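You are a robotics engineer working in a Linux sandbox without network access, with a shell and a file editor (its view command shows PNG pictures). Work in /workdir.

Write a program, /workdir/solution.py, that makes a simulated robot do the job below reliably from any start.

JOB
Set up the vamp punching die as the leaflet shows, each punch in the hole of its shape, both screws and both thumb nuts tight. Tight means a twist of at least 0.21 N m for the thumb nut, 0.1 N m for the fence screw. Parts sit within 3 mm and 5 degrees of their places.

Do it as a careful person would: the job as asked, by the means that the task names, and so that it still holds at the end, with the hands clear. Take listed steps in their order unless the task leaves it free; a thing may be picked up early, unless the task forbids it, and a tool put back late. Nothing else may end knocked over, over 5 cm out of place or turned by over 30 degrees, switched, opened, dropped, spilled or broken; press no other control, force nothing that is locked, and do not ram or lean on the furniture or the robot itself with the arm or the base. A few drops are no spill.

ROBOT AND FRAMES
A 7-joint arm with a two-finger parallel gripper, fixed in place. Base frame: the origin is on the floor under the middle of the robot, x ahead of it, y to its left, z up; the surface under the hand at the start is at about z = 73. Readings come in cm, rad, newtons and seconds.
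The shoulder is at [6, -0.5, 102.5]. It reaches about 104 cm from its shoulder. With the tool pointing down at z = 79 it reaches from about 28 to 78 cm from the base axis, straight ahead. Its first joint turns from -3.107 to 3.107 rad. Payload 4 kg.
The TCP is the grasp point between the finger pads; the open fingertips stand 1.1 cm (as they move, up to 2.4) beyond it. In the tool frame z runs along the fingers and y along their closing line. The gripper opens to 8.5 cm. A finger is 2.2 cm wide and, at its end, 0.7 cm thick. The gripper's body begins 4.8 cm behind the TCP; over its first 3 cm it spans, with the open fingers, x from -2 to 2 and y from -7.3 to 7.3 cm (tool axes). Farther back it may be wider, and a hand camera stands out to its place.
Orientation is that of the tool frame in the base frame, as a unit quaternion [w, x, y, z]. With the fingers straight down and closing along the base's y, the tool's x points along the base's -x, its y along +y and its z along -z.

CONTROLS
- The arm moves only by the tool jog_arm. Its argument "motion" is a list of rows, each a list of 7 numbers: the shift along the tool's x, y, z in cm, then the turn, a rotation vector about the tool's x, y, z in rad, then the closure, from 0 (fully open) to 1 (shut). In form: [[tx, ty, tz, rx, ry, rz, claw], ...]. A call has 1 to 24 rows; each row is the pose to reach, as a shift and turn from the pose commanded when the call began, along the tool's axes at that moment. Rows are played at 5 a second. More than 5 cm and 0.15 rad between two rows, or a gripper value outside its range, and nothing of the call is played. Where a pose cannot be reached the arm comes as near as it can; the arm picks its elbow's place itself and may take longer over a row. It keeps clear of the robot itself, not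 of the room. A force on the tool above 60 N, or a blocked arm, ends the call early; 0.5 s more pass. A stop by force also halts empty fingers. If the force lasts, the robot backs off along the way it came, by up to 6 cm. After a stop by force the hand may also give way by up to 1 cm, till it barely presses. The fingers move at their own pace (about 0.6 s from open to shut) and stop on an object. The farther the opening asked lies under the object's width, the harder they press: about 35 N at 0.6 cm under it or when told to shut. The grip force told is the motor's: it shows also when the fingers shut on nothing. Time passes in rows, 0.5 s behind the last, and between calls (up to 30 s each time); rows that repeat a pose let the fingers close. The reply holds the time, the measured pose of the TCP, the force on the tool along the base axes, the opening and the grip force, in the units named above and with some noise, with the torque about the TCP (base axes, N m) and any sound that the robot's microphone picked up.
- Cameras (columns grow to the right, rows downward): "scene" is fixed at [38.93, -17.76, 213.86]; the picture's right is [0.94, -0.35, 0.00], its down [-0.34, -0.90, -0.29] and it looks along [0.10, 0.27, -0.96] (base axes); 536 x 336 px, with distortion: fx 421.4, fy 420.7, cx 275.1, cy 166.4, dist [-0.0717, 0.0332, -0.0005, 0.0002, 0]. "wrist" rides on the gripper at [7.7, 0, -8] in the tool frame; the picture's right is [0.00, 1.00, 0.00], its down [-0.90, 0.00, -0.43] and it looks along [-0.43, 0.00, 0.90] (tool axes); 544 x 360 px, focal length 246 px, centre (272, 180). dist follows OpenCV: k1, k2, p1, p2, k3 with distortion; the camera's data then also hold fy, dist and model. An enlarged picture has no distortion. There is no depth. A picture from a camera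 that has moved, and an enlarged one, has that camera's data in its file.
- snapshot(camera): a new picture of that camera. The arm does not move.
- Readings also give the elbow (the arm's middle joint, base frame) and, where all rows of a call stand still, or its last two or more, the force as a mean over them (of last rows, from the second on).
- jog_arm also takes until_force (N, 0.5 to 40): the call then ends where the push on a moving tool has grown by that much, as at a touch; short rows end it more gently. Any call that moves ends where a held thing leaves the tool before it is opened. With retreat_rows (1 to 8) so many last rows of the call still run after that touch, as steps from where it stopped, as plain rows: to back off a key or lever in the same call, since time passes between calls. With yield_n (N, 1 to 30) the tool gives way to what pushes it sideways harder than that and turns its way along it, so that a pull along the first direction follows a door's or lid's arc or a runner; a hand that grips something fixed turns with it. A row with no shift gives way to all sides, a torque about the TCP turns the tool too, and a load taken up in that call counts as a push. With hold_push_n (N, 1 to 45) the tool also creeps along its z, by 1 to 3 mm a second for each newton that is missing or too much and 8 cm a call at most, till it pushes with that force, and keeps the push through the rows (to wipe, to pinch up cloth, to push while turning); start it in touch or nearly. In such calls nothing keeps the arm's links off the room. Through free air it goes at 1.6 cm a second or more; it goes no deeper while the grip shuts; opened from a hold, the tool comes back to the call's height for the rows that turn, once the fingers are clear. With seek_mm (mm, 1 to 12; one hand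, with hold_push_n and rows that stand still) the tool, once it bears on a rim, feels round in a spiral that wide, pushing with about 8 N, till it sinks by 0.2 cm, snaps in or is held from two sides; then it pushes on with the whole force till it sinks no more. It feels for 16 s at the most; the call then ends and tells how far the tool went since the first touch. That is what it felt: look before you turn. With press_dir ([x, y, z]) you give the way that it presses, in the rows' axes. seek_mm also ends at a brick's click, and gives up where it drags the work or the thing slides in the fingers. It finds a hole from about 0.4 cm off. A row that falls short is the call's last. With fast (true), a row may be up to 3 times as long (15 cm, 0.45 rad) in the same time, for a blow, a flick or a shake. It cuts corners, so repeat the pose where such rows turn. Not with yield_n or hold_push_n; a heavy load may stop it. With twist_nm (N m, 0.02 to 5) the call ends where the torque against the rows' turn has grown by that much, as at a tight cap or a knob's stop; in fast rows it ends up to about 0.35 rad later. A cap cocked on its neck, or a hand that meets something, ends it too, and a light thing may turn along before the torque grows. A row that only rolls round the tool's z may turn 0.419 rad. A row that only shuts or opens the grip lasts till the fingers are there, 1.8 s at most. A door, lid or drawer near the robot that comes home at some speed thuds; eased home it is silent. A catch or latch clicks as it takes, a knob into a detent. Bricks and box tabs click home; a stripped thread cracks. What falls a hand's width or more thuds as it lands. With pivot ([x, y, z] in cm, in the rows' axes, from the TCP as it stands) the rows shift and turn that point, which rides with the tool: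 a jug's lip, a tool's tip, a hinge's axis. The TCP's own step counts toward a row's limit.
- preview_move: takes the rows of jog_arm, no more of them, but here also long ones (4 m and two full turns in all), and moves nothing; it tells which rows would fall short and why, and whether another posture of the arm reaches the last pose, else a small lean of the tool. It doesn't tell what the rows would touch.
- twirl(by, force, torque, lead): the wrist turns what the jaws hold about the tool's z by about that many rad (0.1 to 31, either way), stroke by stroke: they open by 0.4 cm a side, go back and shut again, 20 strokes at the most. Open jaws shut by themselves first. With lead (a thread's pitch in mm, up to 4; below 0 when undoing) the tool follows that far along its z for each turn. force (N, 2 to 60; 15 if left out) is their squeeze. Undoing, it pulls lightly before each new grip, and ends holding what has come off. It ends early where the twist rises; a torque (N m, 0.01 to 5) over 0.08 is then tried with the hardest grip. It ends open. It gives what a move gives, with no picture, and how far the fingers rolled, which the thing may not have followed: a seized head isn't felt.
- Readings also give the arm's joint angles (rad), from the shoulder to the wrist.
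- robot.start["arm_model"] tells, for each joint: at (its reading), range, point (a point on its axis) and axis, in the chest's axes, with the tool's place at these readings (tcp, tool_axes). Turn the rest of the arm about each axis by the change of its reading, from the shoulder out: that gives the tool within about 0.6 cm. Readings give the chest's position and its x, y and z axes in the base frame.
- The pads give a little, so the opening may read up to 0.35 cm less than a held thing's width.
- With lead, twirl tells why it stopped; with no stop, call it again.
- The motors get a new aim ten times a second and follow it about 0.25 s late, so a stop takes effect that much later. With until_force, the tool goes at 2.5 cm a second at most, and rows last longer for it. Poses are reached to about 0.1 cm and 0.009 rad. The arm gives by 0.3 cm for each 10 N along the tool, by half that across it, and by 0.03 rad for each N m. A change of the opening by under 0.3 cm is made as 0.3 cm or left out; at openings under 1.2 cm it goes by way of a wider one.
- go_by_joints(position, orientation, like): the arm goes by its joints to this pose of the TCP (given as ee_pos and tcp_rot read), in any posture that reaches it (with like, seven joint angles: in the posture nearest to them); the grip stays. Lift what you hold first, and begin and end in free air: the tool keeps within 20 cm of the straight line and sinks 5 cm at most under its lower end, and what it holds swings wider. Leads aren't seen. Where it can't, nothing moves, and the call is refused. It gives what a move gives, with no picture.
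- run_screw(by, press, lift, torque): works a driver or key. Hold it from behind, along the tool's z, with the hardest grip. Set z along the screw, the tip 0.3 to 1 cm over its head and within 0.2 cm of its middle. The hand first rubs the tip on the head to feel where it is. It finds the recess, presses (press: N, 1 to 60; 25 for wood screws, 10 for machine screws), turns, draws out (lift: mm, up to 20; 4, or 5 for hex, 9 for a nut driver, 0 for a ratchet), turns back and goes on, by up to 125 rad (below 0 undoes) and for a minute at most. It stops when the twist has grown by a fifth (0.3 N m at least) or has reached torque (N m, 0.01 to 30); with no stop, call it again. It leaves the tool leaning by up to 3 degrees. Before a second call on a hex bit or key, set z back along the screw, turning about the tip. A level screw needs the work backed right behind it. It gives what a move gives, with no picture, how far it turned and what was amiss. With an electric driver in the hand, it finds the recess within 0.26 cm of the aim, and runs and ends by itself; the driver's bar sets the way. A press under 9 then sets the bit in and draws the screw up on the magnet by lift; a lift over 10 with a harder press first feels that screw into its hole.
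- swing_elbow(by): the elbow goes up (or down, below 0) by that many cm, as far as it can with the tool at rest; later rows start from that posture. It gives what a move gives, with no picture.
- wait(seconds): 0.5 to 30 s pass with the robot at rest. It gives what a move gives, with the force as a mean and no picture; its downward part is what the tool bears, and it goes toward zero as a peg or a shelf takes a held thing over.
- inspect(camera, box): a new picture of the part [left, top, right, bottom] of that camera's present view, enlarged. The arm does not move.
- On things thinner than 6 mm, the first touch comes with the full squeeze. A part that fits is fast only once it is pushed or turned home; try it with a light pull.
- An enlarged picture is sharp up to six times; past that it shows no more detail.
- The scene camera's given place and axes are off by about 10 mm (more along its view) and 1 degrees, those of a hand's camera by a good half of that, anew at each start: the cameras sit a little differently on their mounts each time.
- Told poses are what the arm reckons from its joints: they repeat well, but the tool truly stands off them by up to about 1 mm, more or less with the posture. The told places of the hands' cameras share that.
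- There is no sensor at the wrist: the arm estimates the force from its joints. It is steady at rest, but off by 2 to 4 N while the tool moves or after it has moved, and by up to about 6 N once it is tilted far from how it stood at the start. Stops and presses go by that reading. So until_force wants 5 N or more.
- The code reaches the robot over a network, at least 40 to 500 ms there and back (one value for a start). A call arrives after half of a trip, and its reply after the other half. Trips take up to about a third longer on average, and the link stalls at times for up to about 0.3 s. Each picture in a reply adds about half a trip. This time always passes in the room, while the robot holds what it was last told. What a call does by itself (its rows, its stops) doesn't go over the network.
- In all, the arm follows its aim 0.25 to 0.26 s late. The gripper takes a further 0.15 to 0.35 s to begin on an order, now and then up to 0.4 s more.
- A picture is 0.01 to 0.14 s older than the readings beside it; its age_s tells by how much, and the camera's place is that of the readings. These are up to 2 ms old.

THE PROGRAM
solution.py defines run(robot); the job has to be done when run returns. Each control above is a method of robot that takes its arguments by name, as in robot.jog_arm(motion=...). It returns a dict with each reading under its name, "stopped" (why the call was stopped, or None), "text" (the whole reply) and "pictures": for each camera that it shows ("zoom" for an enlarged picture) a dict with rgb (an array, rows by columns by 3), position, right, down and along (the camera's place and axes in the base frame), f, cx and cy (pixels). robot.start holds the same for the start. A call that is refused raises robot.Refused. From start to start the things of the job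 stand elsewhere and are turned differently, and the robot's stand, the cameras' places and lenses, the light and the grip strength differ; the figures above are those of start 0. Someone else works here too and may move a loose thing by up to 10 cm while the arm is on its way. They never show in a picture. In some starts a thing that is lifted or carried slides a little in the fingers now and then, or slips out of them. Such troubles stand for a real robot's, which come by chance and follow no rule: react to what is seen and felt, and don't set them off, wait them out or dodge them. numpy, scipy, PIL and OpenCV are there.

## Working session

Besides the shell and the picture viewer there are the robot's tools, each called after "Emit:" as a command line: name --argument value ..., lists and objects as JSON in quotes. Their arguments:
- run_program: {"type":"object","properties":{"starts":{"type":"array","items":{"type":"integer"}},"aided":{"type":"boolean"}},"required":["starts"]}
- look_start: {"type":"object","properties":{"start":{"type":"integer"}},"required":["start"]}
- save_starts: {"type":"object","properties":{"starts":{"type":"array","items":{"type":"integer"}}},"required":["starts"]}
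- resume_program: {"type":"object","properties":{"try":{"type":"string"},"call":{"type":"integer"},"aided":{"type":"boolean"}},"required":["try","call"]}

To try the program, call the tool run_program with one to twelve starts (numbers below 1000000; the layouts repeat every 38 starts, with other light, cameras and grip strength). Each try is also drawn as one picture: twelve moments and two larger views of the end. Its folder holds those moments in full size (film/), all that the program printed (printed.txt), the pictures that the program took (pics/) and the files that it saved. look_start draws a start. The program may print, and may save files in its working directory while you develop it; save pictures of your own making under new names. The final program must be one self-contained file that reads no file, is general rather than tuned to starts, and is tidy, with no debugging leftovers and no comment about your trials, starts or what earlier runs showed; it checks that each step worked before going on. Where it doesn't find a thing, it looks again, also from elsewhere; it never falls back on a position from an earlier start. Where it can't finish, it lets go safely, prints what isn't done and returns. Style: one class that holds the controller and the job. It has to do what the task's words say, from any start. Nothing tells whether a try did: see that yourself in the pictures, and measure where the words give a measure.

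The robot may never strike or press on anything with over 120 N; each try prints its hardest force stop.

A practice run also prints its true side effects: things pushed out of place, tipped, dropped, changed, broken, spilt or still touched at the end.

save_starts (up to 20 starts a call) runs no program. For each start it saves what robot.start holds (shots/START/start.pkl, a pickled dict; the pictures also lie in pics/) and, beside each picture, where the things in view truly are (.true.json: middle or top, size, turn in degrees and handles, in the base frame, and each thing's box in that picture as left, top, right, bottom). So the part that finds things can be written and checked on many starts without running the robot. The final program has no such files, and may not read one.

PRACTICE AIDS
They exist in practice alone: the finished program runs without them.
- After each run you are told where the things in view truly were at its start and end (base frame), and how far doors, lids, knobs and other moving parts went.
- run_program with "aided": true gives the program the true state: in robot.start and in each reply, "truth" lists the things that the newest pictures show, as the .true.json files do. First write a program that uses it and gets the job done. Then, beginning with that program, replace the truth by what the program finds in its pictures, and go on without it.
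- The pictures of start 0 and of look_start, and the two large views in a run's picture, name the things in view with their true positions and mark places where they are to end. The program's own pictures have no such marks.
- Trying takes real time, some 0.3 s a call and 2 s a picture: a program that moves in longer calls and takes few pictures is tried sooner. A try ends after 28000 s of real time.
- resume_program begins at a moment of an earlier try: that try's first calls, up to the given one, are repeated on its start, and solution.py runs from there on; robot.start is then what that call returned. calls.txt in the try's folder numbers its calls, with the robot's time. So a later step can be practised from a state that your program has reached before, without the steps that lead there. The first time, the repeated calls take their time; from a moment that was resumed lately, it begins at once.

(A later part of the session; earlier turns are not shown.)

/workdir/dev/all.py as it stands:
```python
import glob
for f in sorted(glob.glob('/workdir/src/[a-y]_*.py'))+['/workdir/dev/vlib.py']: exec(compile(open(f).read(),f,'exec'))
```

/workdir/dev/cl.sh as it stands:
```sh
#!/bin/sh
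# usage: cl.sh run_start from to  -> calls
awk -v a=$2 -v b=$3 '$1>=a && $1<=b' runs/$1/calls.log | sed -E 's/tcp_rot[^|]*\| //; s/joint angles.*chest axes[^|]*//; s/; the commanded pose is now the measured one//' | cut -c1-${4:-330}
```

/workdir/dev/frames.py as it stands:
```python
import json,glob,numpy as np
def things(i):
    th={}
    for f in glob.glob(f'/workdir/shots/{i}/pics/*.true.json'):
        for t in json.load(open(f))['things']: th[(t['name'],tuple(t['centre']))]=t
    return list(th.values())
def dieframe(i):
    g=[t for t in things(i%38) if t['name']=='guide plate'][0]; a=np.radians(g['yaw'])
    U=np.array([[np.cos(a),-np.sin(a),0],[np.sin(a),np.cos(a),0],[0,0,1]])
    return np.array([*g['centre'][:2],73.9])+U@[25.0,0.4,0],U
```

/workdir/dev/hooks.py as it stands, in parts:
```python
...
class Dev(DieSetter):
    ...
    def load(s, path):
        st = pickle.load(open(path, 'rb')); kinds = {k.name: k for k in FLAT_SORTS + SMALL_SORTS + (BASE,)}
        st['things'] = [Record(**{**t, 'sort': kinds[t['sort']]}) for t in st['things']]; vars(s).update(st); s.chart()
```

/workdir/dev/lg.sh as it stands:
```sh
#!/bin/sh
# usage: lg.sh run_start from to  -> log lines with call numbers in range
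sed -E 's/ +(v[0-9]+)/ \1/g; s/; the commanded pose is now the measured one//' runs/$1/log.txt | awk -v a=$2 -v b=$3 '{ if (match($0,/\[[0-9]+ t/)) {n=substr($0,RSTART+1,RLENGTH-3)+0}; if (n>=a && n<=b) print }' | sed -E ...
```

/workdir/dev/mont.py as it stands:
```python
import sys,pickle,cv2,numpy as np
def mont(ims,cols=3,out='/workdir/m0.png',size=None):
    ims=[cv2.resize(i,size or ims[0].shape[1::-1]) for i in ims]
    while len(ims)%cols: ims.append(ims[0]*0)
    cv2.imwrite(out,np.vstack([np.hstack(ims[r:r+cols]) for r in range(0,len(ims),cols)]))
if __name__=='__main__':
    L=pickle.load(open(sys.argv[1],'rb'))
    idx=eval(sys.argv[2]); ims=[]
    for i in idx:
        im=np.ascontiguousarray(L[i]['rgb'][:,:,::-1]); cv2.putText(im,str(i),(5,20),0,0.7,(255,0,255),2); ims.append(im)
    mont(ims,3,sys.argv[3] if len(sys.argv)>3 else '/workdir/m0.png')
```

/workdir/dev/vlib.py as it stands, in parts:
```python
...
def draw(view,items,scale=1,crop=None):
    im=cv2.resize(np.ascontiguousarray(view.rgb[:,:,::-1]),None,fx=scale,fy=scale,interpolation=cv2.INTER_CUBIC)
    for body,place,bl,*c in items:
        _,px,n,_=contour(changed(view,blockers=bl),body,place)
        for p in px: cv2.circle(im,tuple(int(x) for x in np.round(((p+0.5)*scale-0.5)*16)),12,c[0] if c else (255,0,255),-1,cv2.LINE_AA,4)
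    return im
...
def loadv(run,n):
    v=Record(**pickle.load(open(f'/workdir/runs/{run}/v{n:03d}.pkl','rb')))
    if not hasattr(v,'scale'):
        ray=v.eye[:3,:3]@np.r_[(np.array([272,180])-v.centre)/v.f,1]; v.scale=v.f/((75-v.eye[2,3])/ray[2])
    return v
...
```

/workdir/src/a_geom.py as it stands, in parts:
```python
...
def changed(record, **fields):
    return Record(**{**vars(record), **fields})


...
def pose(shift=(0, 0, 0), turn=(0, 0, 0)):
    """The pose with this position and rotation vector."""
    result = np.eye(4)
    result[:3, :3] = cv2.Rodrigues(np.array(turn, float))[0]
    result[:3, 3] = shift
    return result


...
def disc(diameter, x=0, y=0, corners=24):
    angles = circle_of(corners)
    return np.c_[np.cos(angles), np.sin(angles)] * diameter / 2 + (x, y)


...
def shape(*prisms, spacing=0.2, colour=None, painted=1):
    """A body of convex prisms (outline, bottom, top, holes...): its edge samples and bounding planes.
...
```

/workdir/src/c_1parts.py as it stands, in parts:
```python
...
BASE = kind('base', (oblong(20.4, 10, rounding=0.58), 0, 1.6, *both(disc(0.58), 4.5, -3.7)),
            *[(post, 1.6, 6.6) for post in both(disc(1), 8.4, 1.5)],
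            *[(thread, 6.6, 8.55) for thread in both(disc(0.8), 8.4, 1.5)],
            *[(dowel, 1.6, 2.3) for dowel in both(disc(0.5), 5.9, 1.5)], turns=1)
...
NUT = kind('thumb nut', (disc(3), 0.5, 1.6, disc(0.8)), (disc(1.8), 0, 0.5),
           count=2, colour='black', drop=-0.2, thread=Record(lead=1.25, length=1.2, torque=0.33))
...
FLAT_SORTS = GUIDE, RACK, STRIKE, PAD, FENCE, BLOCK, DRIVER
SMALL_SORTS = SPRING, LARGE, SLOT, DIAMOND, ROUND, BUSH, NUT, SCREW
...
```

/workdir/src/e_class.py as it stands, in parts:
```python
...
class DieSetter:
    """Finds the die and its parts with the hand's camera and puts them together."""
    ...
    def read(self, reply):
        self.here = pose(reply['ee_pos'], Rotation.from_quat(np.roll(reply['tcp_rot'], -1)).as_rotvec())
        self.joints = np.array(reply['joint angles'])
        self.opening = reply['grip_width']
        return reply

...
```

View /workdir/m0.png

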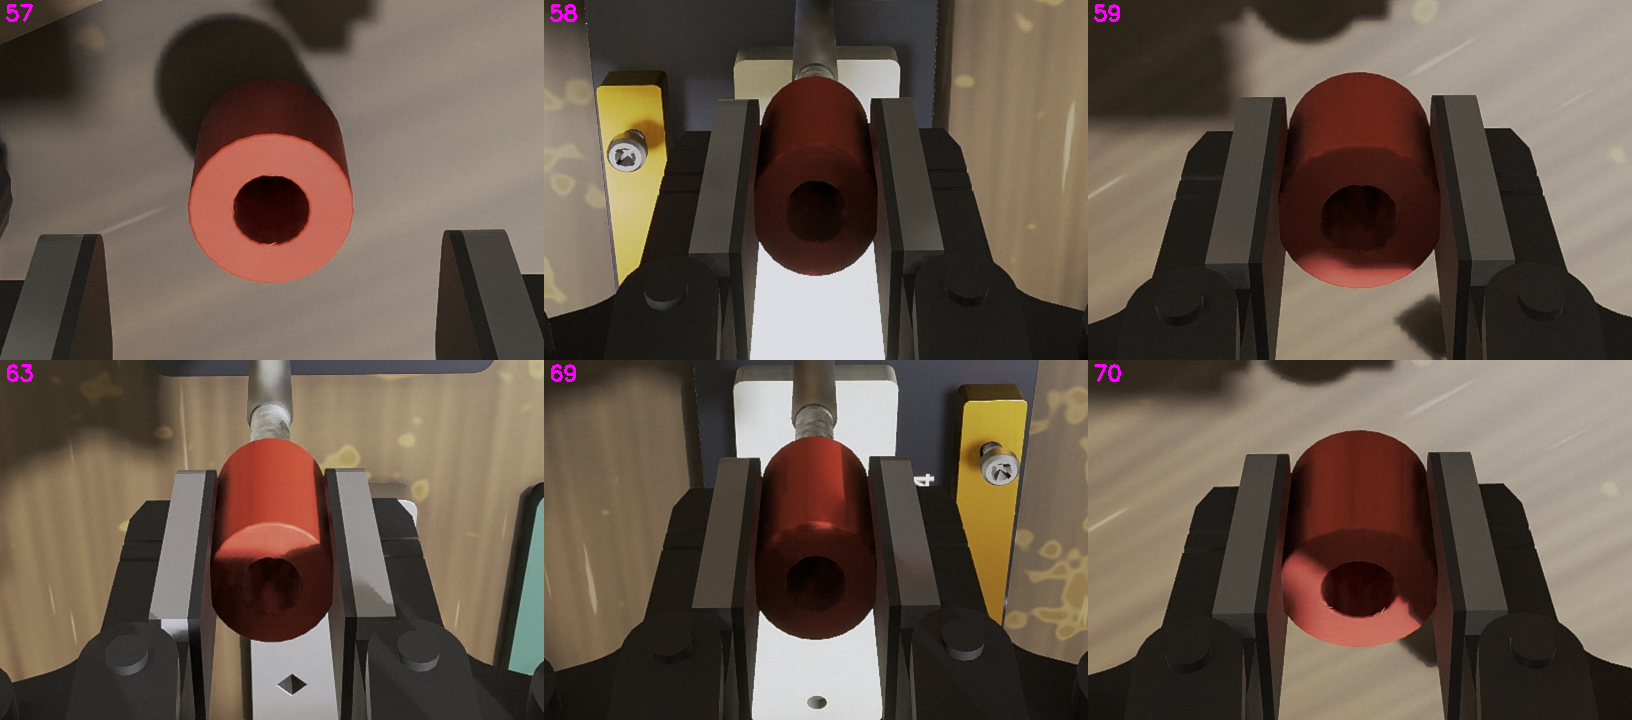

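```bash
cd /workdir; cat > dev/holds.py <<'EOF'
import re,sys,glob
run=sys.argv[1]; thr=float(sys.argv[2]); skip=sys.argv[3:] 
for f in sorted(glob.glob(f'/workdir/runs/{run}_start*/log.txt'),key=lambda f:int(re.search(r'start(\d+)',f)[1])):
    st=re.search(r'start(\d+)',f)[1]; L=open(f).read().split('\n'); cur=None; out=[]
    for l in L:
        m=re.search(r'\[(\d+) t.*?\] (.*)',l)
        if not m: continue
        n,t=m[1],m[2]
        if t.startswith('plan'): cur=dict(n=n,name=t[5:].split(' [')[0],seat=t.endswith('seat'),ev=[],big=False); out.append(cur)
        elif cur is None: continue
        elif t.startswith('gripped'): cur['ev'].append('g'+t.split()[2]+'/'+t.split()[3])
        elif t.startswith('in hand'):
            v=re.search(r'v(\d+)\[',l)[1]; x=[float(a) for a in re.findall(r'-?\d+\.\d*(?:e-?\d+)?',t)]
            cur['ev'].append('v%s s%.2f m%.2f(%.2f %.2f r%.0f)'%(v,x[0],x[1],x[2],x[4],x[6]*57.3)); cur['big']|=x[1]>thr
        elif t.startswith('put'): s=float(t.split()[1]); cur['ev'].append('p%.2f'%s); cur['big']|=s>0.3
        elif t.startswith('sought'): cur['ev'].append('S'+t.split()[1])
        elif t.startswith('SETBACK') and len(cur['ev'])<6 and not any(e[0]=='!' for e in cur['ev']): cur['ev'].append('!'+t[8:][-55:].split(';')[0][-22:] if 'left the tool' not in t else '!LEFT'); cur['big']=True
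        elif t.startswith('STATE'): cur=None
    for c in out:
        if c['big'] and not any(s in c['name'] for s in skip): print(st,c['n'],c['name'][:7],'seat' if c['seat'] else 'stage',' '.join(c['ev']))
EOF
python dev/holds.py 021 0.2 spring nut screw
```

```text
2 385 slot pu seat g1.72/1.7 v121 s0.70 m0.77(-0.48 0.60 r0) p-0.00
2 448 round p seat g1.36/1.4 v139 s0.38 m1.39(0.00 1.35 r14) p0.74 S-1.41 !ch is not where it was
2 734 bush seat g1.88/1.9 v267 s0.60 m0.02(-0.01 0.01 r1) p1.98 S-0.26
3 452 diamond seat g1.22/1.2 v125 s0.42 m0.93(-0.27 0.67 r6) p-0.05
3 491 slot pu stage g3.68/3.7 !LEFT
3 539 slot pu stage g3.71/3.7 !LEFT
3 616 slot pu seat g1.66/1.7 v189 s0.71 m0.52(-0.09 0.51 r4) p-0.09
3 736 bush seat g1.82/1.9 !LEFT
4 707 round p seat g1.37/1.4 !LEFT
7 59 fence seat g1.8/1.8 !LEFT
7 203 pad seat g4.55/4.6 !LEFT
7 606 guide p seat g5.6/5.6 v193 s0.70 m0.62(-0.03 0.59 r-0) p0.18
7 628 diamond seat g1.21/1.2 v199 s0.54 m0.71(-0.39 0.49 r2) p1.26 S-0.77
7 822 bush seat g1.87/1.9 v255 s0.54 m0.09(-0.09 -0.00 r-0) p2.05 S-0.12
7 842 strike  seat g4.39/4.4 v261 s0.61 m0.13(-0.07 -0.00 r-1) p0.43 S0.02
9 62 fence seat !the fence has moved
9 529 diamond seat g1.21/1.2 v165 s0.42 m1.12(-0.46 0.83 r5) p0.81 S-1.45
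9 685 bush stage g1.76/1.9 !LEFT
9 733 bush seat g1.76/1.9 v232 s0.73 m0.02(-0.01 0.00 r-0) p2.10 S-0.11
10 511 pad seat !the pad has moved
11 254 pad seat !the pad has moved
11 448 diamond seat g1.2/1.2 v160 s0.36 m0.05(-0.02 0.01 r-1) p1.67 S-0.3
11 468 diamond seat g1.2/1.2 v166 s0.33 m0.05(-0.03 -0.00 r-1) p1.64 S-0.37
11 526 slot pu stage g1.68/1.7 v182 s0.62 m0.56(-0.37 0.29 r-2) p-0.01
11 543 slot pu seat g1.72/1.7 v186 s0.74 m0.64(-0.39 0.43 r-1) p0.80 S-0.92
11 643 bush seat g1.76/1.9 v216 s0.50 m0.02(-0.02 0.00 r-0) p2.02 S-0.17
13 548 slot pu stage g1.68/1.7 v174 s0.51 m0.63(-0.35 0.46 r-1) p-0.01
14 138 pad seat !the pad has moved
14 323 diamond seat g1.21/1.2 v109 s0.38 m0.85(-0.82 0.05 r-10) p1.17 S0.44 !s not go into its seat v110 s0.53 m0.01(-0.00 -0.00 r0) p0.07
14 350 diamond seat g1.21/1.2 v114 s0.54 m0.39(-0.34 -0.12 r1) !as slid in the fingers v115 s0.50 m0.03(0.02 -0.00 r1) p0.06
14 375 diamond seat g1.21/1.2 v119 s0.52 m0.54(-0.47 0.23 r0) p1.53 S-0.4
14 420 slot pu stage g1.44/3.7 !lose on the slot punch
14 436 slot pu stage g1.44/3.7 !lose on the slot punch
14 490 slot pu seat g1.68/1.7 v147 s0.71 m0.06(0.04 0.04 r1) p1.06 S-0.74
16 62 fence seat !the fence has moved
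16 166 pad seat !the pad has moved
16 419 slot pu seat g1.68/1.7 !LEFT
16 520 slot pu seat g1.72/1.7 v174 s0.57 m0.06(-0.01 -0.01 r-1) p1.34 S-0.65
16 583 round p seat g1.4/1.4 v192 s0.28 m0.94(-0.81 0.45 r-4) p0.90 S-1.06
16 605 bush seat g1.83/1.9 v198 s0.69 m0.03(0.02 0.01 r1) p1.94 S-0.14
19 142 pad seat !the pad has moved
19 191 pad seat g4.56/4.6 v75 s0.63 m0.35(0.04 0.33 r-0) p0.04
19 627 strike  seat g4.41/4.4 v214 s0.62 m0.37(-0.02 0.35 r-0) p0.01
```

```bash
cd /workdir; dev/lg.sh 021_start2 800 826 200; dev/cl.sh 021_start2 815 821 300; dev/lg.sh 021_start7 860 882 200;  dev/lg.sh 021_start16 690 792 200 | grep -v found;  dev/lg.sh 021_start19 660 760 200 | grep -v found
```

```text
 v285[802 t1786] in hand 0.35 0.11 [-0.054 -0.002  0.012] [-0.     0.028 -0.   ] 2.96
[803 t1789] put 0.03 [-8.40 1.64 11.32 t2 h90.0] [ 0.778  0.714  0.054  1.473 -0.042  0.983  0.073]
 v286 v287[809 t1797] examine thumb nut [0.502 0.561] [-8.38 1.52 7.91 t1 h-90.3] was [-8.40 1.50 8.30 t0 h-90.0]
[809 t1797] plan thumb nut [0.005] 3.0 0.35 seat
 v288[811 t1802] last look 0.51 [-0.017 -0.009 -0.   ] tool [-8.40 1.52 10.25 t0 h89.6] [ 0.82   0.651  0.122  1.471 -0.087  1.026  0.096]
[814 t1808] gripped -0.04 2.92 3.0
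 v289[817 t1812] in hand 0.38 0.11 [-0.015  0.001  0.012] [0.    0.044 0.   ] 2.92
[818 t1814] put 0.47 [-8.40 1.62 10.45 t3 h90.0] [ 0.81   0.73   0.106  1.457 -0.08   1.     0.103]
 v290 v291[824 t1823] examine thumb nut [0.035 0.045 0.164] [-10.92 1.51 1.11 t66 h-178.9] was [-8.40 1.50 8.30 t0 h-90.0]
[824 t1823] SETBACK the thumb nut is not where it was
[825 t1827] SETBACK too many surveys
[826 t1828] SETBACK too many surveys
815 jog_arm 5 {} time_s: 1809.7 | ee_pos: [44.25, 35.55, 86.62] | force: [3.0, -1.6, 0.3] | mean force: [2.74, -1.61, 0.41] | moment: [0.12, 0.5, 0.02] | grip_width: 2.92 | finger_force: 37.6 | 
816 jog_arm 6 {} time_s: 1811.5 | ee_pos: [44.26, 35.64, 87.27] | force: [2.8, -1.5, 0.4] | mean force: [2.83, -1.8, 0.64] | moment: [0.11, 0.45, 0.02] | grip_width: 2.92 | finger_force: 37.4 | 
818 jog_arm 8 {'until_force': 12} time_s: 1814.4 | ee_pos: [44.39, 35.72, 84.76] | force: [0.0, -2.8, 11.1] | mean force: [-0.16, -2.93, 11.09] | moment: [0.24, 0.34, 0.18] | grip_width: 2.92 | finger_force: 37.6 | 
819 jog_arm 1 {} time_s: 1816.3 | ee_pos: [44.39, 35.71, 84.76] | force: [0.9, -1.8, 2.3] | mean force: [0.97, -1.91, 2.32] | moment: [0.35, 0.15, 0.18] | grip_width: 3.69 | finger_force: 0.2 | | heard: thud
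820 jog_arm 5 {} time_s: 1817.9 | ee_pos: [44.36, 35.67, 86.77] | force: [2.3, -2.5, 0.2] | mean force: [2.08, -2.25, 0.41] | moment: [0.27, 0.33, 0.05] | grip_width: 3.69 | finger_force: 0.1 | 
821 jog_arm 8 {} time_s: 1820.4 | ee_pos: [41.64, 28.34, 91.52] | force: [1.8, -1.7, 0.7] | mean force: [1.01, -1.6, 0.09] | moment: [0.02, 0.21, 0.16] | grip_width: 3.69 | finger_force: 0.1 | 
 v262 v263[860 t2200] examine strike plate [0.539 0.539] [-0.05 1.58 6.48 t1 h-179.8] was [0.00 1.50 6.40 t0 h180.0]
[860 t2200] STATE 17 call 860
 v264 v265[864 t2208] examine thumb nut [0.591 0.591] [20.70 -2.52 0.02 t0 h48.6] was [20.67 -2.46 0.00 t3 h45.8]
[864 t2208] plan thumb nut [0.114] 3.0 0.35 seat
 v266[866 t2212] last look 0.47 [ 0.029  0.023 -0.   ] tool [20.71 -2.54 2.71 t0 h71.3] [ 0.143  0.911  0.007  1.206 -0.012  1.025  0.325]
[869 t2219] gripped 0.01 2.88 3.0
 v267[872 t2224] in hand 0.34 0.41 [-0.32   0.004 -0.116] [-0.     0.032  0.   ] 2.84
[874 t2230] put 0.31 [-8.40 1.90 10.69 t2 h90.0] [ 0.611  0.74  -0.079  1.438  0.068  0.997  0.073]
 v268 v269[880 t2239] examine thumb nut [0.041 0.063 0.02 ] [-8.17 2.10 8.84 t1 h-90.9] was [-8.40 1.50 8.30 t0 h-90.0]
[880 t2239] SETBACK the thumb nut is not where it was
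[690 t1501] put 0.5 [-8.34 1.63 10.46 t3 h67.5] [-0.408  0.653 -0.255  1.649  0.182  0.913 -0.311]
 v221 v222[697 t1510] examine thumb nut [0.191 0.449 0.266] [-8.24 2.04 7.97 t2 h-111.9] was [-8.40 1.50 8.30 t0 h-112.5]
[697 t1510] plan thumb nut [0.016] 3.0 0.35 seat
 v223[699 t1518] last look 0.5 [0.011 0.064 0.   ] tool [-8.28 2.02 10.39 t0 h68.2] [-0.384  0.564 -0.222  1.651  0.15   0.939 -0.276]
[702 t1524] gripped -0.01 3.08 3.0
 v224[705 t1528] in hand 0.53 1.12 [-0.736 -0.013  0.015] [-0.001 -0.556 -0.   ] 3.08
[705 t1528] SETBACK the thumb nut has slid in the fingers
 v225[708 t1532] in hand 0.44 0.04 [-0.025 -0.003 -0.025] [ 0.    -0.016 -0.   ] 3.04
[709 t1535] put 0.3 [-8.84 1.76 10.42 t33 h23.2] [ 0.436  0.613  0.449  2.028  0.7    0.454 -1.874]
 v226 v227[716 t1546] examine thumb nut [0.206 0.215 0.286] [-8.86 3.68 5.87 t89 h85.7] was [-8.28 2.02 8.05 t0 h-156.8]
[716 t1546] SETBACK the thumb nut is not where it was
[753 t1593] ['screw[-4.50 -3.70 1.43 t0 h-0.0]', 'screw[4.50 -3.70 1.43 t0 h-0.0]']
[753 t1593] STATE s4 call 753
 v246 v247[758 t1612] examine thumb nut [0.574 0.574] [28.83 12.24 -0.07 t0 h85.7] was [28.78 12.29 -0.01 t2 h88.6]
[758 t1612] plan thumb nut [0.401] 3.0 0.35 [26.51 -11.98 0.00 t0 h34.9]
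 v248[760 t1618] last look 0.5 [-0.012 -0.003 -0.   ] tool [28.79 11.75 2.79 t8 h85.5] [-0.771  1.223 -0.108  0.515  0.026  1.302  0.658]
[763 t1624] gripped -0.02 2.93 3.0
 v249[766 t1628] in hand 0.59 0.38 [-0.028 -0.002  0.231] [-0.    0.08  0.  ] 2.93
[768 t1633] put 0.01 [26.31 -12.12 3.05 t3 h34.9] [-0.925  0.859  0.072  1.492 -0.084  0.744  0.066]
 v250 v251[774 t1640] examine thumb nut [0.596 0.596] [26.59 -11.93 -0.06 t0 h-146.9] was [26.51 -11.98 0.00 t0 h-145.1]
[774 t1640] plan thumb nut [0.103] 3.0 0.35 seat
 v252[776 t1645] last look 0.66 [ 0.023 -0.01  -0.   ] tool [26.58 -11.93 2.71 t0 h33.0] [-0.897  0.829  0.122  1.389 -0.112  0.934  0.052]
[779 t1651] gripped 0.02 2.95 3.0
 v253[782 t1656] in hand 0.49 0.41 [-0.183 -0.003  0.249] [0.    0.047 0.   ] 2.95
[784 t1660] put 1.3 [-8.28 1.80 11.05 t3 h67.5] [-0.267  0.611 -0.038  1.646  0.024  0.925 -0.175]
[785 t1668] sought 0.34 [0.57  0.03  0.342]
 v254 v255[791 t1676] examine thumb nut [0.089 0.179 0.22 ] [-12.17 4.65 0.57 t40 h-52.6] was [-8.40 1.50 8.30 t0 h-112.5]
[791 t1676] SETBACK the thumb nut is not where it was
 v221 v222[665 t1479] examine thumb nut [0.576 0.641] [-8.36 1.48 7.94 t1 h-91.7] was [-8.40 1.50 8.30 t0 h-90.0]
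[665 t1479] plan thumb nut [0.013] 3.0 0.35 seat
 v223[667 t1484] last look 0.57 [ 0.005  0.006 -0.   ] tool [-8.39 1.49 10.27 t0 h87.6] [-0.127  0.525  0.01   1.705 -0.007  0.911  0.103]
[670 t1490] gripped -0.07 2.93 3.0
 v224[673 t1494] in hand 0.4 0.13 [-0.025 -0.011  0.013] [-0.001  0.044  0.   ] 2.93
[674 t1496] put 0.5 [-8.39 1.63 10.45 t3 h90.0] [-0.129  0.609  0.003  1.707  0.005  0.862  0.133]
 v225 v226[680 t1506] examine thumb nut [0.07  0.189 0.206] [-9.65 2.63 8.66 t85 h75.5] was [-8.40 1.50 8.30 t0 h-90.0]
[680 t1506] SETBACK the thumb nut is not where it was
[717 t1552] ['screw[-4.50 -3.70 1.43 t0 h0.0]', 'screw[4.50 -3.70 1.43 t0 h0.0]']
[717 t1552] STATE s5 call 717
 v245 v246[722 t1579] examine thumb nut [0.498 0.498] [17.86 -20.76 0.09 t6 h83.6] was [17.89 -20.80 0.03 t4 h86.2]
[722 t1579] plan thumb nut [0.281] 3.0 0.35 seat
 v247[724 t1585] last look 0.39 [ 0.045 -0.001 -0.   ] tool [17.91 -21.05 2.79 t6 h100.1] [-1.302  0.581 -0.365  2.026  0.19   0.531  1.009]
[727 t1591] gripped 0.0 2.96 3.0
 v248[730 t1596] in hand 0.34 0.06 [-0.024 -0.004  0.028] [-0.001  0.012 -0.   ] 2.96
[731 t1598] put 1.22 [-8.39 1.56 10.84 t1 h90.0] [-0.298  0.588 -0.241  1.726  0.178  0.852 -0.024]
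[732 t1612] sought -0.03 [-0.223  0.174 -0.034]
 v249 v250[738 t1620] examine thumb nut [0.459 0.629] [-8.42 1.22 7.92 t2 h-93.3] was [-8.40 1.50 8.30 t0 h-90.0]
[738 t1620] plan thumb nut [0.012] 3.0 0.35 seat
 v251[740 t1624] last look 0.53 [ 0.03   0.034 -0.   ] tool [-8.45 1.23 10.39 t0 h86.3] [-0.188  0.522 -0.079  1.714  0.051  0.908  0.023]
[743 t1630] gripped -0.0 2.93 3.0
 v252[746 t1634] in hand 0.33 0.09 [-0.043 -0.001  0.011] [-0.001  0.022  0.   ] 2.93
[747 t1637] put 0.66 [-8.40 1.60 10.45 t1 h90.0] [-0.192  0.602 -0.087  1.719  0.068  0.848  0.075]
 v253 v254[753 t1645] examine thumb nut [0.186 0.263 0.288] [-11.05 1.71 1.11 t66 h179.7] was [-8.40 1.50 8.30 t0 h-90.0]
[753 t1645] SETBACK the thumb nut is not where it was
```

```bash
cd /workdir; export OPENBLAS_NUM_THREADS=1; python -c "
exec(open('dev/all.py').read())
ims=[]
for run,ns in (('021_start2',[284,285,286,287,288,289]),('021_start19',[247,248,249,250,251,252])):
  for n in ns:
    im=np.ascontiguousarray((255*(loadv(run,n).rgb[:,:,::-1]/255)**0.6).astype(np.uint8)); cv2.putText(im,str(n),(5,20),0,0.7,(255,0,255),2); ims.append(im)
mont(ims,3)"
```

```text
(no output)
```

View /workdir/m0.png

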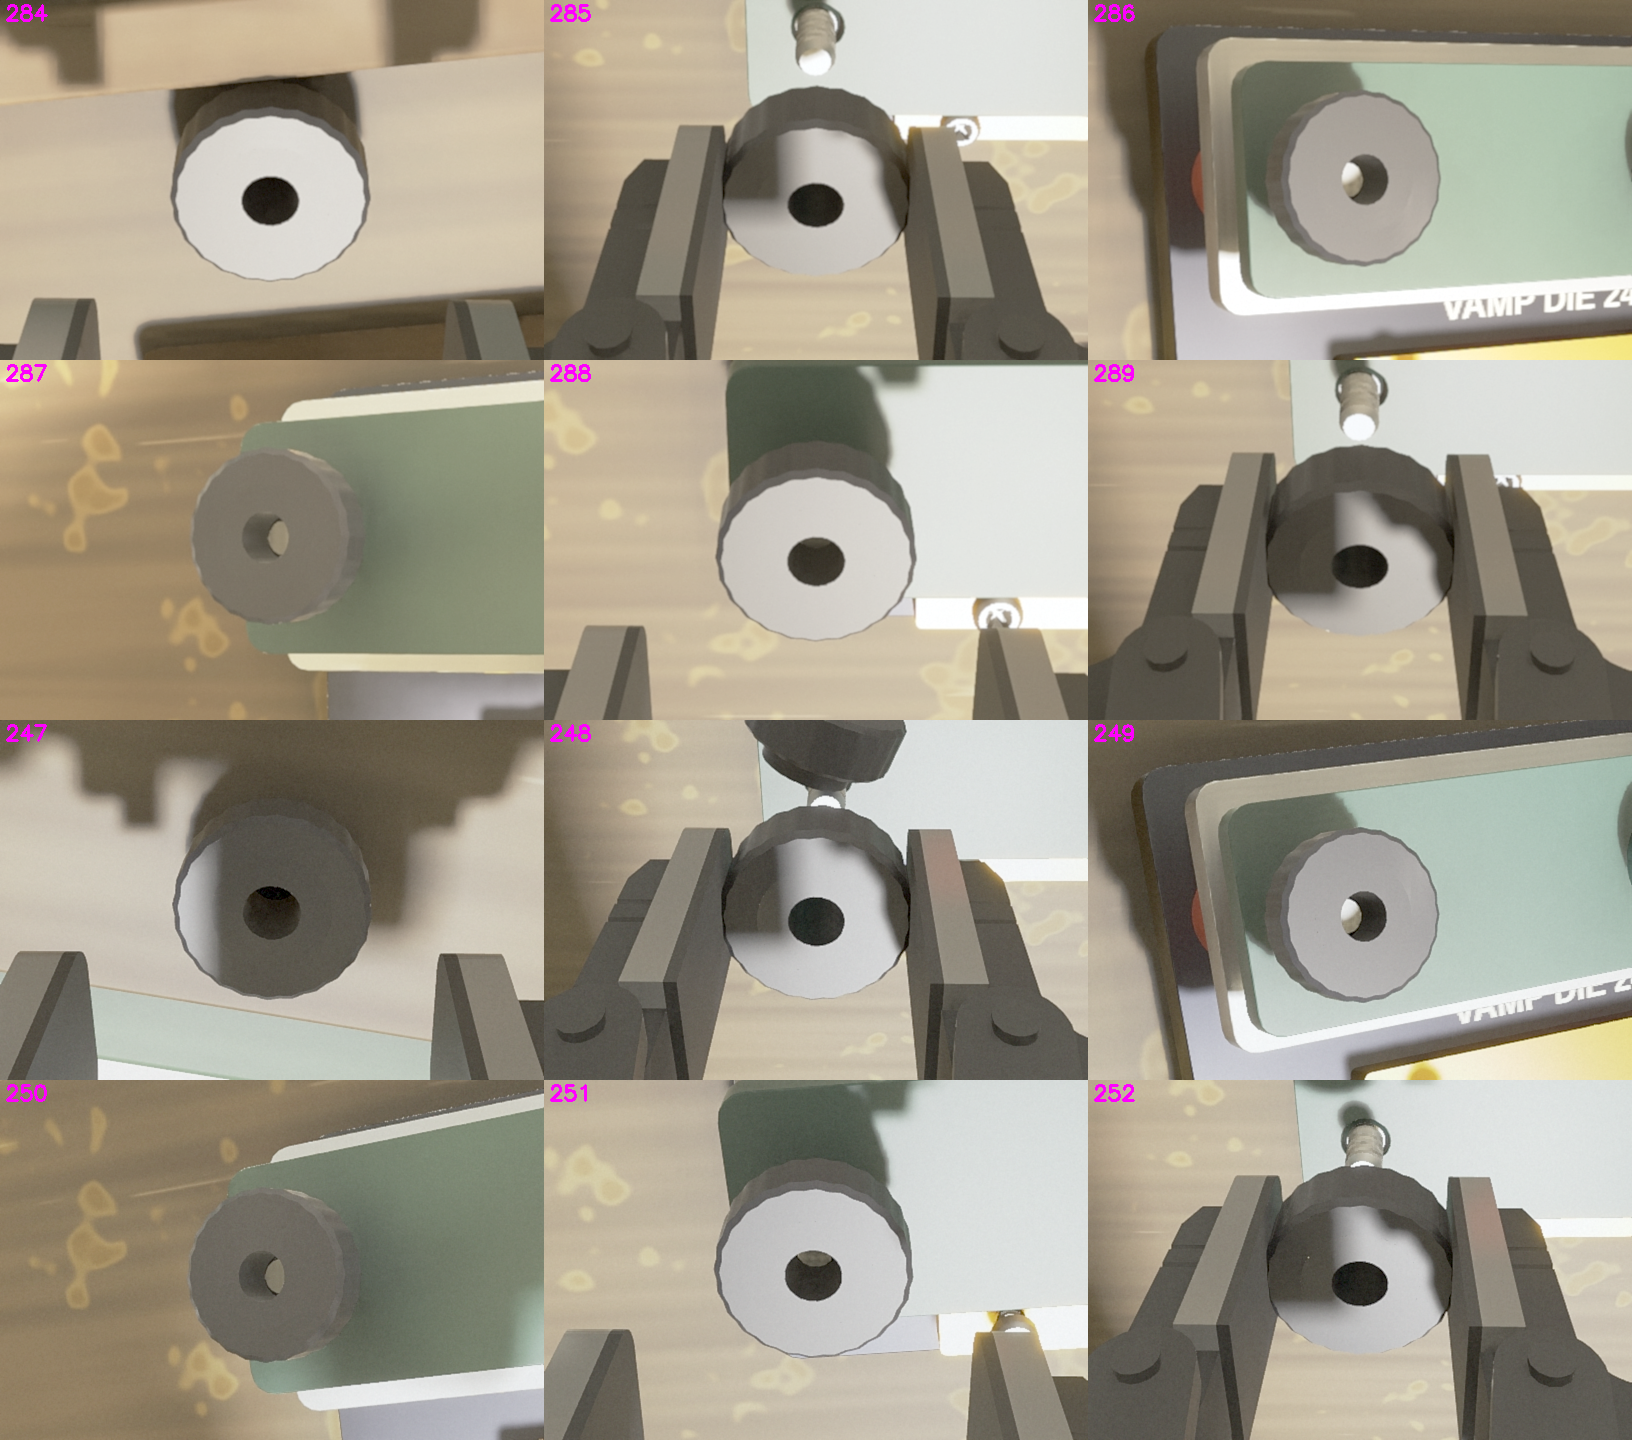

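```bash
cd /workdir; export OPENBLAS_NUM_THREADS=1; ls runs/021_start2/state_*; cat >> dev/vlib.py <<'EOF'
def state(run,name=None):
    fs=sorted(glob.glob(f'/workdir/runs/{run}/state_s*.pkl')); st=pickle.load(open(f'/workdir/runs/{run}/state_{name}.pkl' if name else fs[0],'rb'))
    kinds={k.name:k for k in FLAT_SORTS+SMALL_SORTS+(BASE,)}; st['things']=[Record(**{**t,'sort':kinds[t['sort']]}) for t in st['things']]
    s=DieSetter.__new__(DieSetter); vars(s).update(st); s.note=print; s.held=s.seat=s.wanted=None; return s
def bright(im,g=0.6): return np.ascontiguousarray((255*(im/255)**g).astype(np.uint8))
def lab(im,t): cv2.putText(im,str(t),(5,20),0,0.6,(255,0,255),2); return im
def wh(s,T):
    D=inv(s.frame)@T; return '[%.2f %.2f %.2f t%.0f h%.1f]'%(*D[:3,3],np.degrees(np.arccos(np.clip(D[2,2],-1,1))),np.degrees(np.arctan2(D[1,0],D[0,0])))
EOF
python -c "
exec(open('dev/all.py').read())
ims=[]
for run,ns in (('021_start2',[285,289]),('021_start19',[224,252]),('021_start7',[267]),('021_start16',[253])):
  s=state(run)
  for n in ns:
    v=loadv(run,n); tool=v.eye@inv(s.mount); print(run,n,wh(s,tool))
    post=shape((disc(.8,-8.4,1.5),7.2,8.55),(disc(1.1,-8.4,1.5),7.19,7.2),spacing=.1)
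    nut=tool@pose((0,0,2.35),Y*np.pi)
    im=draw(changed(v,rgb=bright(v.rgb)),[(post,inv(v.eye)@s.frame,[]),(NUT.body,inv(v.eye)@nut,v.blockers,(0,255,0))],2)
    ims.append(lab(np.ascontiguousarray(im[:600,272:816]),n))
mont(ims,3)"
```

```text
runs/021_start2/state_1.pkl
runs/021_start2/state_10.pkl
runs/021_start2/state_11.pkl
runs/021_start2/state_12.pkl
runs/021_start2/state_13.pkl
runs/021_start2/state_14.pkl
runs/021_start2/state_15.pkl
runs/021_start2/state_16.pkl
runs/021_start2/state_17.pkl
runs/021_start2/state_18.pkl
runs/021_start2/state_19.pkl
runs/021_start2/state_2.pkl
runs/021_start2/state_3.pkl
runs/021_start2/state_4.pkl
runs/021_start2/state_5.pkl
runs/021_start2/state_6.pkl
runs/021_start2/state_7.pkl
runs/021_start2/state_8.pkl
runs/021_start2/state_9.pkl
runs/021_start2/state_s1.pkl
runs/021_start2/state_s2.pkl
runs/021_start2/state_s3.pkl
runs/021_start2/state_s4.pkl
runs/021_start2/state_s5.pkl
runs/021_start2/state_s6.pkl
runs/021_start2/state_s7.pkl
021_start2 285 [-8.37 1.45 14.37 t179 h89.8]
021_start2 289 [-8.41 1.48 13.45 t180 h89.9]
021_start19 224 [-8.42 1.49 13.39 t179 h89.7]
021_start19 252 [-8.36 1.47 13.45 t179 h90.0]
021_start7 267 [-8.43 1.53 13.79 t180 h89.9]
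021_start16 253 [-8.33 1.59 13.86 t180 h67.2]
```

View /workdir/m0.png

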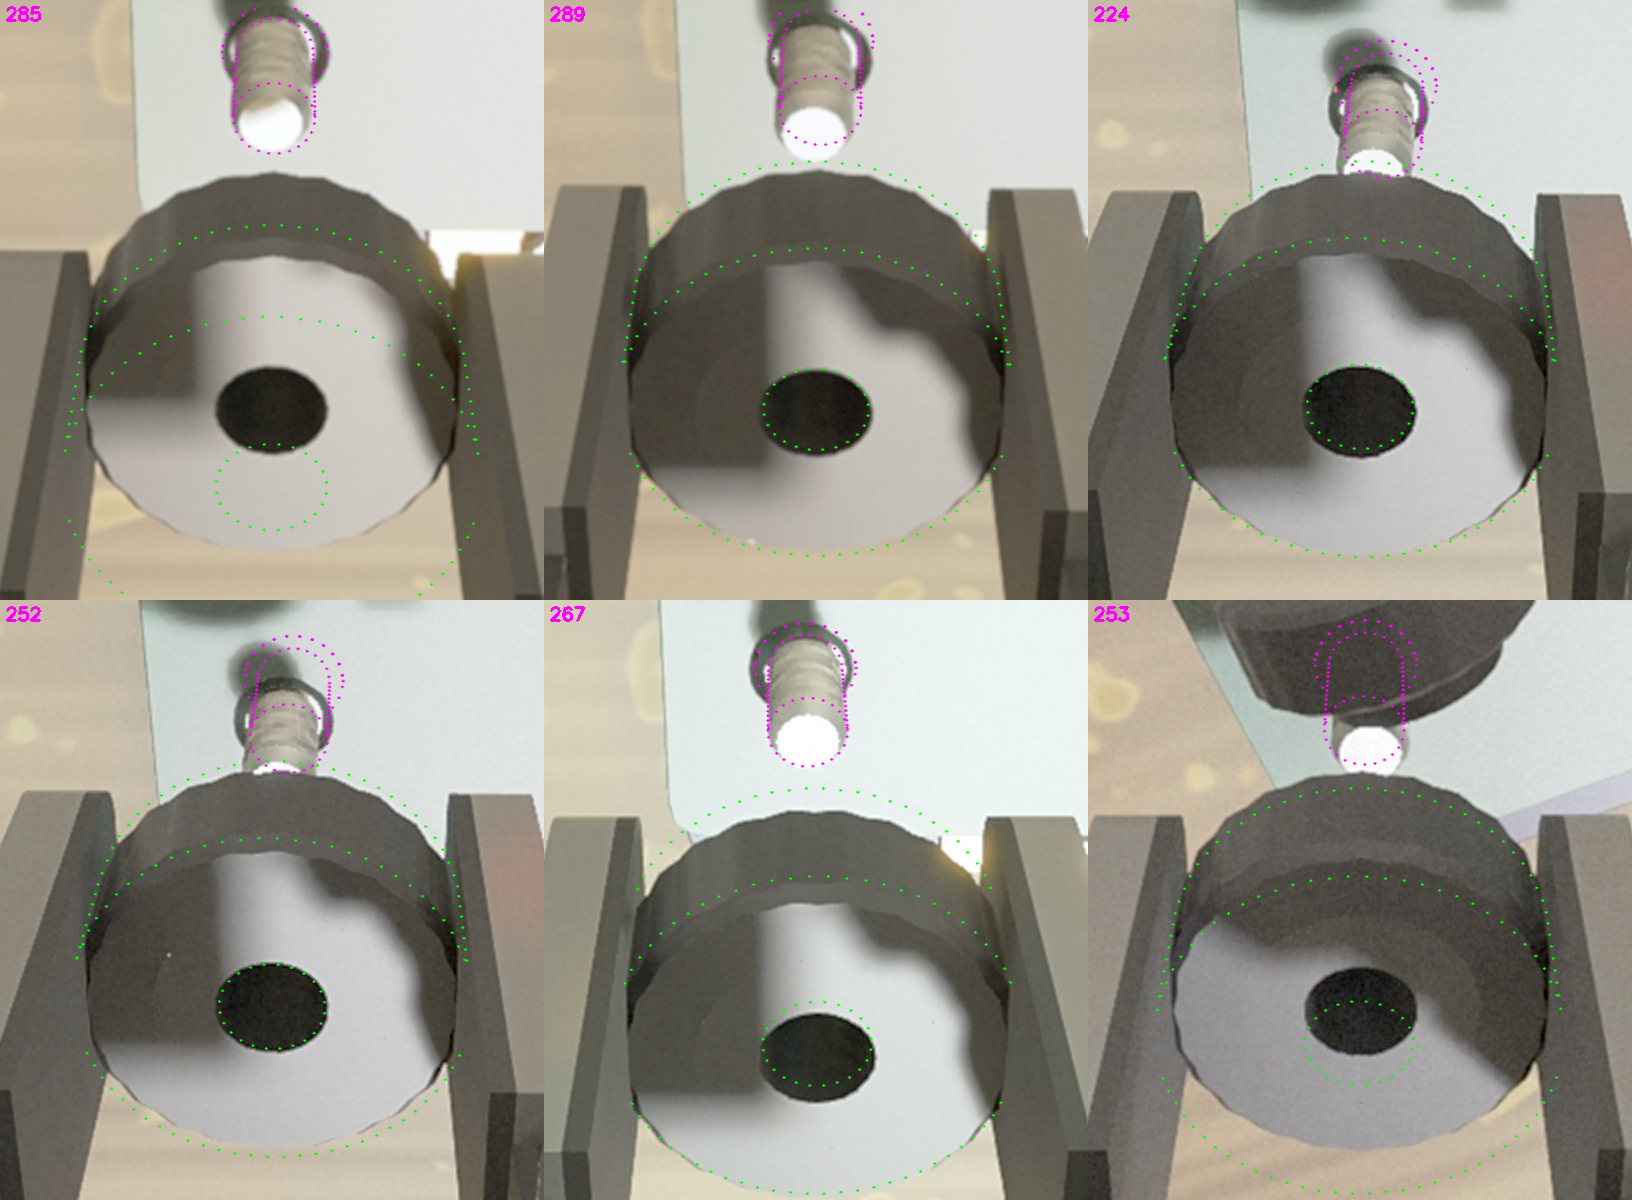

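```bash
cd /workdir; dev/lg.sh 021_start4 55 200 170 | grep -v -E "found (guide|rack|strike|pad|fence|screw block|screwdriver|spring|large|slot|diamond|round|bush|thumb)"; echo; dev/lg.sh 021_start11 55 191 170 | grep -v -E "found (guide|rack|strike|pad|fence|screw block|screwdriver|spring|large|slot|diamond|round|bush|thumb)" | head -42
```

```text
[55 t78] found screw [0.5   0.492 0.282 0.242 0.241 0.235 0.211 0.205 0.178 0.164]
[55 t78] ['screw[-12.82 -0.74 0.24 t83 h-105.3]', 'screw[11.27 2.76 0.23 t82 h14.3]']
[55 t78] STATE s1 call 55
 v27 v28[59 t114] examine fence [0.713 0.712] [-0.79 -10.67 0.08 t1 h146.5] was [-0.81 -10.69 -0.03 t0 h146.5]
[59 t114] plan fence [1.064] 1.7999999999999998 0.35 seat
 v29[61 t119] last look 0.72 [-0.023 -0.004  0.   ] tool [-0.79 -10.68 2.74 t0 h146.5] [ 0.122  0.658 -0.307  1.824  0.29   0.703  1.182]
[64 t125] gripped -0.0 1.8 1.8
 v30[68 t133] in hand 0.67 0.02 [ 0.019 -0.001 -0.   ] [-0.    -0.002  0.   ] 1.8
[69 t135] put 0.04 [-0.02 -3.70 4.34 t0 h0.0] [ 0.611  0.805  0.382  1.623 -0.387  0.787 -0.845]
 v31 v32[75 t144] examine fence [0.646 0.644] [-0.03 -3.72 1.65 t1 h179.8] was [-0.00 -3.70 1.60 t0 h180.0]
[75 t144] STATE 1 call 75
 v33 v34[80 t151] examine screw [0.491 0.491 0.513] [-12.77 -0.79 0.30 t83 h-107.1] was [-12.82 -0.74 0.24 t83 h-105.3]
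[80 t151] plan screw [2.145] 1.1 0.35 [19.36 -6.71 0.29 t82 h46.9]
 v35[82 t174] last look 0.41 [ 0.002  0.029 -0.   ] tool [-12.81 -2.04 2.79 t8 h71.8] [ 0.374  0.716 -0.272  1.682  0.061  0.745 -0.15 ]
[85 t180] gripped 0.01 1.04 1.1
 v36[88 t186] in hand 0.33 0.03 [0.014 0.002 0.01 ] [-0.    -0.011 -0.   ] 1.04
[89 t189] put 0.04 [20.25 -7.55 2.80 t0 h136.9] [-0.192  1.014 -0.454  1.253  0.461  0.984  1.274]
 v37 v38[95 t199] examine screw [0.527 0.526 0.528] [11.34 2.79 0.30 t81 h13.8] was [11.27 2.76 0.23 t82 h14.3]
[95 t199] plan screw [0.376] 1.1 0.35 [25.40 -15.72 0.29 t82 h-141.5]
 v39[97 t224] last look 0.44 [-0.004 -0.012  0.   ] tool [13.19 3.25 2.69 t1 h13.9] [ 0.274  0.972  0.089  1.068 -0.066  1.086 -0.738]
[100 t230] gripped -0.02 1.04 1.1
 v40[104 t237] in hand 0.37 0.08 [-0.077 -0.015 -0.021] [ 0.    -0.005  0.001] 1.04
[105 t240] put 0.05 [24.17 -14.15 2.68 t1 h128.5] [-0.319  0.97  -0.412  1.344  0.415  0.909  1.274]
 v41 v42[112 t250] examine screw [0.505 0.461 0.5  ] [19.43 -6.76 0.27 t80 h-42.7] was [19.36 -6.71 0.29 t82 h-43.1]
[112 t250] plan screw [1.515] 1.1 0.35 seat
 v43[116 t267] last look 0.41 [ 0.014 -0.019 -0.   ] tool [21.92 -8.98 2.37 t58 h138.3] [-0.459  1.278 -0.134  0.888 -0.738  1.539  2.264]
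[119 t273] gripped -0.04 1.04 1.1
 v44[123 t281] in hand 0.46 0.1 [ 0.102 -0.009 -0.001] [ 0.     0.029 -0.   ] 1.04
[124 t285] put -0.02 [-3.42 -2.63 5.57 t24 h45.0] [ 0.585  1.058  0.504  1.126 -0.524  1.494 -0.058]
 v45 v46[131 t296] examine screw [0.477 0.481] [-4.48 -3.68 1.40 t1 h-134.9] was [-4.50 -3.70 1.43 t0 h-135.0]
[131 t296] STATE 2 call 131
 v47 v48[135 t302] examine screw [0.52 0.52 0.52] [25.42 -15.76 0.33 t83 h125.5] was [25.40 -15.72 0.29 t82 h-51.5]
[135 t302] plan screw [1.613] 1.1 0.35 seat
 v49[139 t317] last look 0.48 [ 0.032 -0.07   0.   ] tool [23.33 -13.05 2.27 t60 h-52.3] [ 0.496  1.272  0.354  0.986  0.586  1.456 -2.229]
[142 t323] gripped -0.1 1.04 1.1
 v50[146 t331] in hand 0.36 0.01 [-0.009  0.003  0.005] [-0.    -0.004  0.   ] 1.04
[147 t334] put 0.02 [5.56 -2.64 5.58 t22 h45.0] [ 0.093  1.136 -0.405  0.911  0.241  1.513 -0.401]
 v51 v52[154 t346] examine screw [0.208 0.325 0.   ] [4.65 -3.43 1.43 t0 h-135.1] was [4.50 -3.70 1.43 t0 h-135.0]
[154 t346] SETBACK the screw is not where it was
[192 t393] found screw [0.352 0.305 0.3   0.295 0.267 0.262 0.232 0.22  0.218 0.199]
[192 t393] ['screw[-4.50 -3.70 1.43 t0 h-0.0]', 'screw?[4.50 -3.61 1.39 t0 h-0.0]', 'screw?[36.29 -14.92 0.16 t78 h-135.4]', 'screw?[34.11 8.85 0.23 t80 h166.9]']
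[192 t393] STATE s2 call 192
 v71 v72[197 t430] examine screw [0.224 0.339 0.   ] [4.66 -3.40 1.39 t1 h0.3] was [4.50 -3.61 1.39 t0 h-0.0]
[197 t430] SETBACK the screw is not where it was

[55 t78] found screw [0.511 0.467 0.373 0.315 0.314 0.245 0.244 0.225 0.135]
[55 t78] ['screw[-8.28 -7.54 0.21 t82 h166.7]', 'screw[13.34 6.35 0.17 t81 h-19.2]']
[55 t78] STATE s1 call 55
 v27 v28[59 t113] examine fence [0.699 0.699] [-0.04 -9.97 -0.03 t0 h0.1] was [-0.02 -9.97 -0.08 t0 h0.1]
[59 t113] plan fence [1.08] 1.7999999999999998 0.35 seat
 v29[62 t119] last look 0.69 [-0.038 -0.042 -0.   ] tool [-0.04 -9.97 2.74 t0 h0.1] [ 0.796  0.737  0.18   1.597 -0.155  0.82  -1.335]
[65 t124] gripped -0.03 1.81 1.8
 v30[68 t128] in hand 0.68 0.06 [-0.061 -0.005 -0.001] [-0.     0.002 -0.   ] 1.81
[69 t131] put -0.01 [0.06 -3.71 4.33 t0 h-0.0] [ 0.785  0.897  0.178  1.353 -0.178  0.909 -1.351]
 v31 v32[75 t140] examine fence [0.762 0.761] [0.08 -3.66 1.62 t0 h-179.5] was [-0.00 -3.70 1.60 t0 h180.0]
[75 t140] STATE 1 call 75
 v33 v34[79 t147] examine screw [0.471 0.471 0.472] [-8.31 -7.57 0.26 t81 h164.4] was [-8.28 -7.54 0.21 t82 h166.7]
[79 t147] plan screw [3.101] 0.56 0.35 [29.88 -15.31 0.29 t82 h51.2]
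 v35[81 t168] last look 0.5 [0.049 0.042 0.   ] tool [-8.66 -7.48 2.64 t2 h164.6] [ 0.531  0.824 -0.539  1.487  0.452  0.944  0.897]
[84 t174] gripped -0.01 0.48 0.56
 v36[89 t185] in hand 0.21 0.02 [ 0.002 -0.001 -0.016] [-0.    -0.015 -0.   ] 0.48
[90 t187] put -0.03 [30.17 -15.54 2.65 t1 h-38.8] [ 0.321  0.944  0.36   1.356 -0.342  0.909 -1.346]
 v37 v38[97 t199] examine screw [0.395 0.424 0.453] [13.40 6.27 0.21 t80 h-32.1] was [13.34 6.35 0.17 t81 h-19.2]
[97 t199] drag [14.28 5.69 3.65 t0 h74.9] [-1.061 -0.351 -0.   ]
 v39 v40[105 t234] examine screw [0.001 0.237 0.393] [13.35 6.17 0.29 t82 h-29.1] was [12.32 5.92 0.25 t80 h-32.2]
[105 t234] plan screw [3.594] 0.56 0.35 [37.39 -17.70 0.29 t82 h44.3]
 v41[107 t251] last look 0.41 [ 0.017 -0.026 -0.   ] tool [13.86 5.87 2.73 t7 h150.7] [ 0.344  1.134 -0.407  0.627  0.244  1.388  1.288]
[110 t259] gripped -0.04 0.48 0.56
 v42[113 t264] in hand 0.26 0.89 [ 0.026  0.003 -0.878] [0.    0.597 0.   ] 0.48
[115 t268] put 0.8 [37.06 -17.37 1.86 t27 h134.3] [ 0.23   1.084 -0.024  1.103  0.536  1.15   1.04 ]
 v43 v44[122 t279] examine screw [0.469 0.512 0.488] [29.77 -15.22 0.17 t82 h141.2] was [29.88 -15.31 0.29 t82 h141.2]
[122 t279] plan screw [1.616] 1.1 0.35 seat
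 v45[126 t295] last look 0.45 [ 0.042 -0.047 -0.   ] tool [32.36 -17.38 2.29 t59 h139.9] [-0.459  1.246 -0.236  1.033 -0.695  1.442  2.29 ]
[129 t301] gripped -0.04 1.05 1.1
 v46[133 t309] in hand 0.33 0.03 [ 0.025 -0.017 -0.   ] [ 0.001  0.003 -0.   ] 1.05
[134 t314] put -0.01 [-3.43 -2.66 5.58 t23 h45.0] [ 0.764  1.15   0.382  0.838 -0.545  1.56  -0.431]
 v47 v48[141 t324] examine screw [0.21  0.426 0.292] [-4.71 -3.99 1.36 t2 h-134.9] was [-4.50 -3.70 1.43 t0 h-135.0]
[141 t324] plan screw [0.083] 1.1 0.35 seat
 v49[143 t334] last look 0.11 [ 0.001  0.016 -0.   ] tool [-4.66 -3.99 5.33 t0 h90.1] [ 0.812  0.805  0.068  1.337 -0.056  1.002  0.058]
[143 t334] SETBACK the screw has moved
 v50 v51[148 t341] examine screw [0.411 0.411 0.279] [-4.71 -4.01 1.38 t2 h-134.9] was [-4.66 -3.99 1.36 t0 h-134.9]
[148 t341] plan screw [0.083] 1.1 0.35 seat
 v52[150 t351] last look 0.11 [ 0.006  0.041 -0.   ] tool [-4.65 -4.00 5.35 t0 h90.1] [ 0.794  0.805  0.035  1.337 -0.028  1.002  0.038]
[150 t351] SETBACK the screw has moved
 v53 v54[155 t358] examine screw [0.391 0.391 0.304] [-4.69 -4.01 1.39 t1 h-135.1] was [-4.65 -4.00 1.38 t0 h-134.9]
[155 t358] plan screw [0.083] 1.1 0.35 seat
 v55[157 t371] last look 0.11 [ 0.021  0.03  -0.   ] tool [-4.65 -4.00 5.36 t0 h89.8] [ 0.777  0.808  0.007  1.33  -0.007  1.007  0.014]
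```

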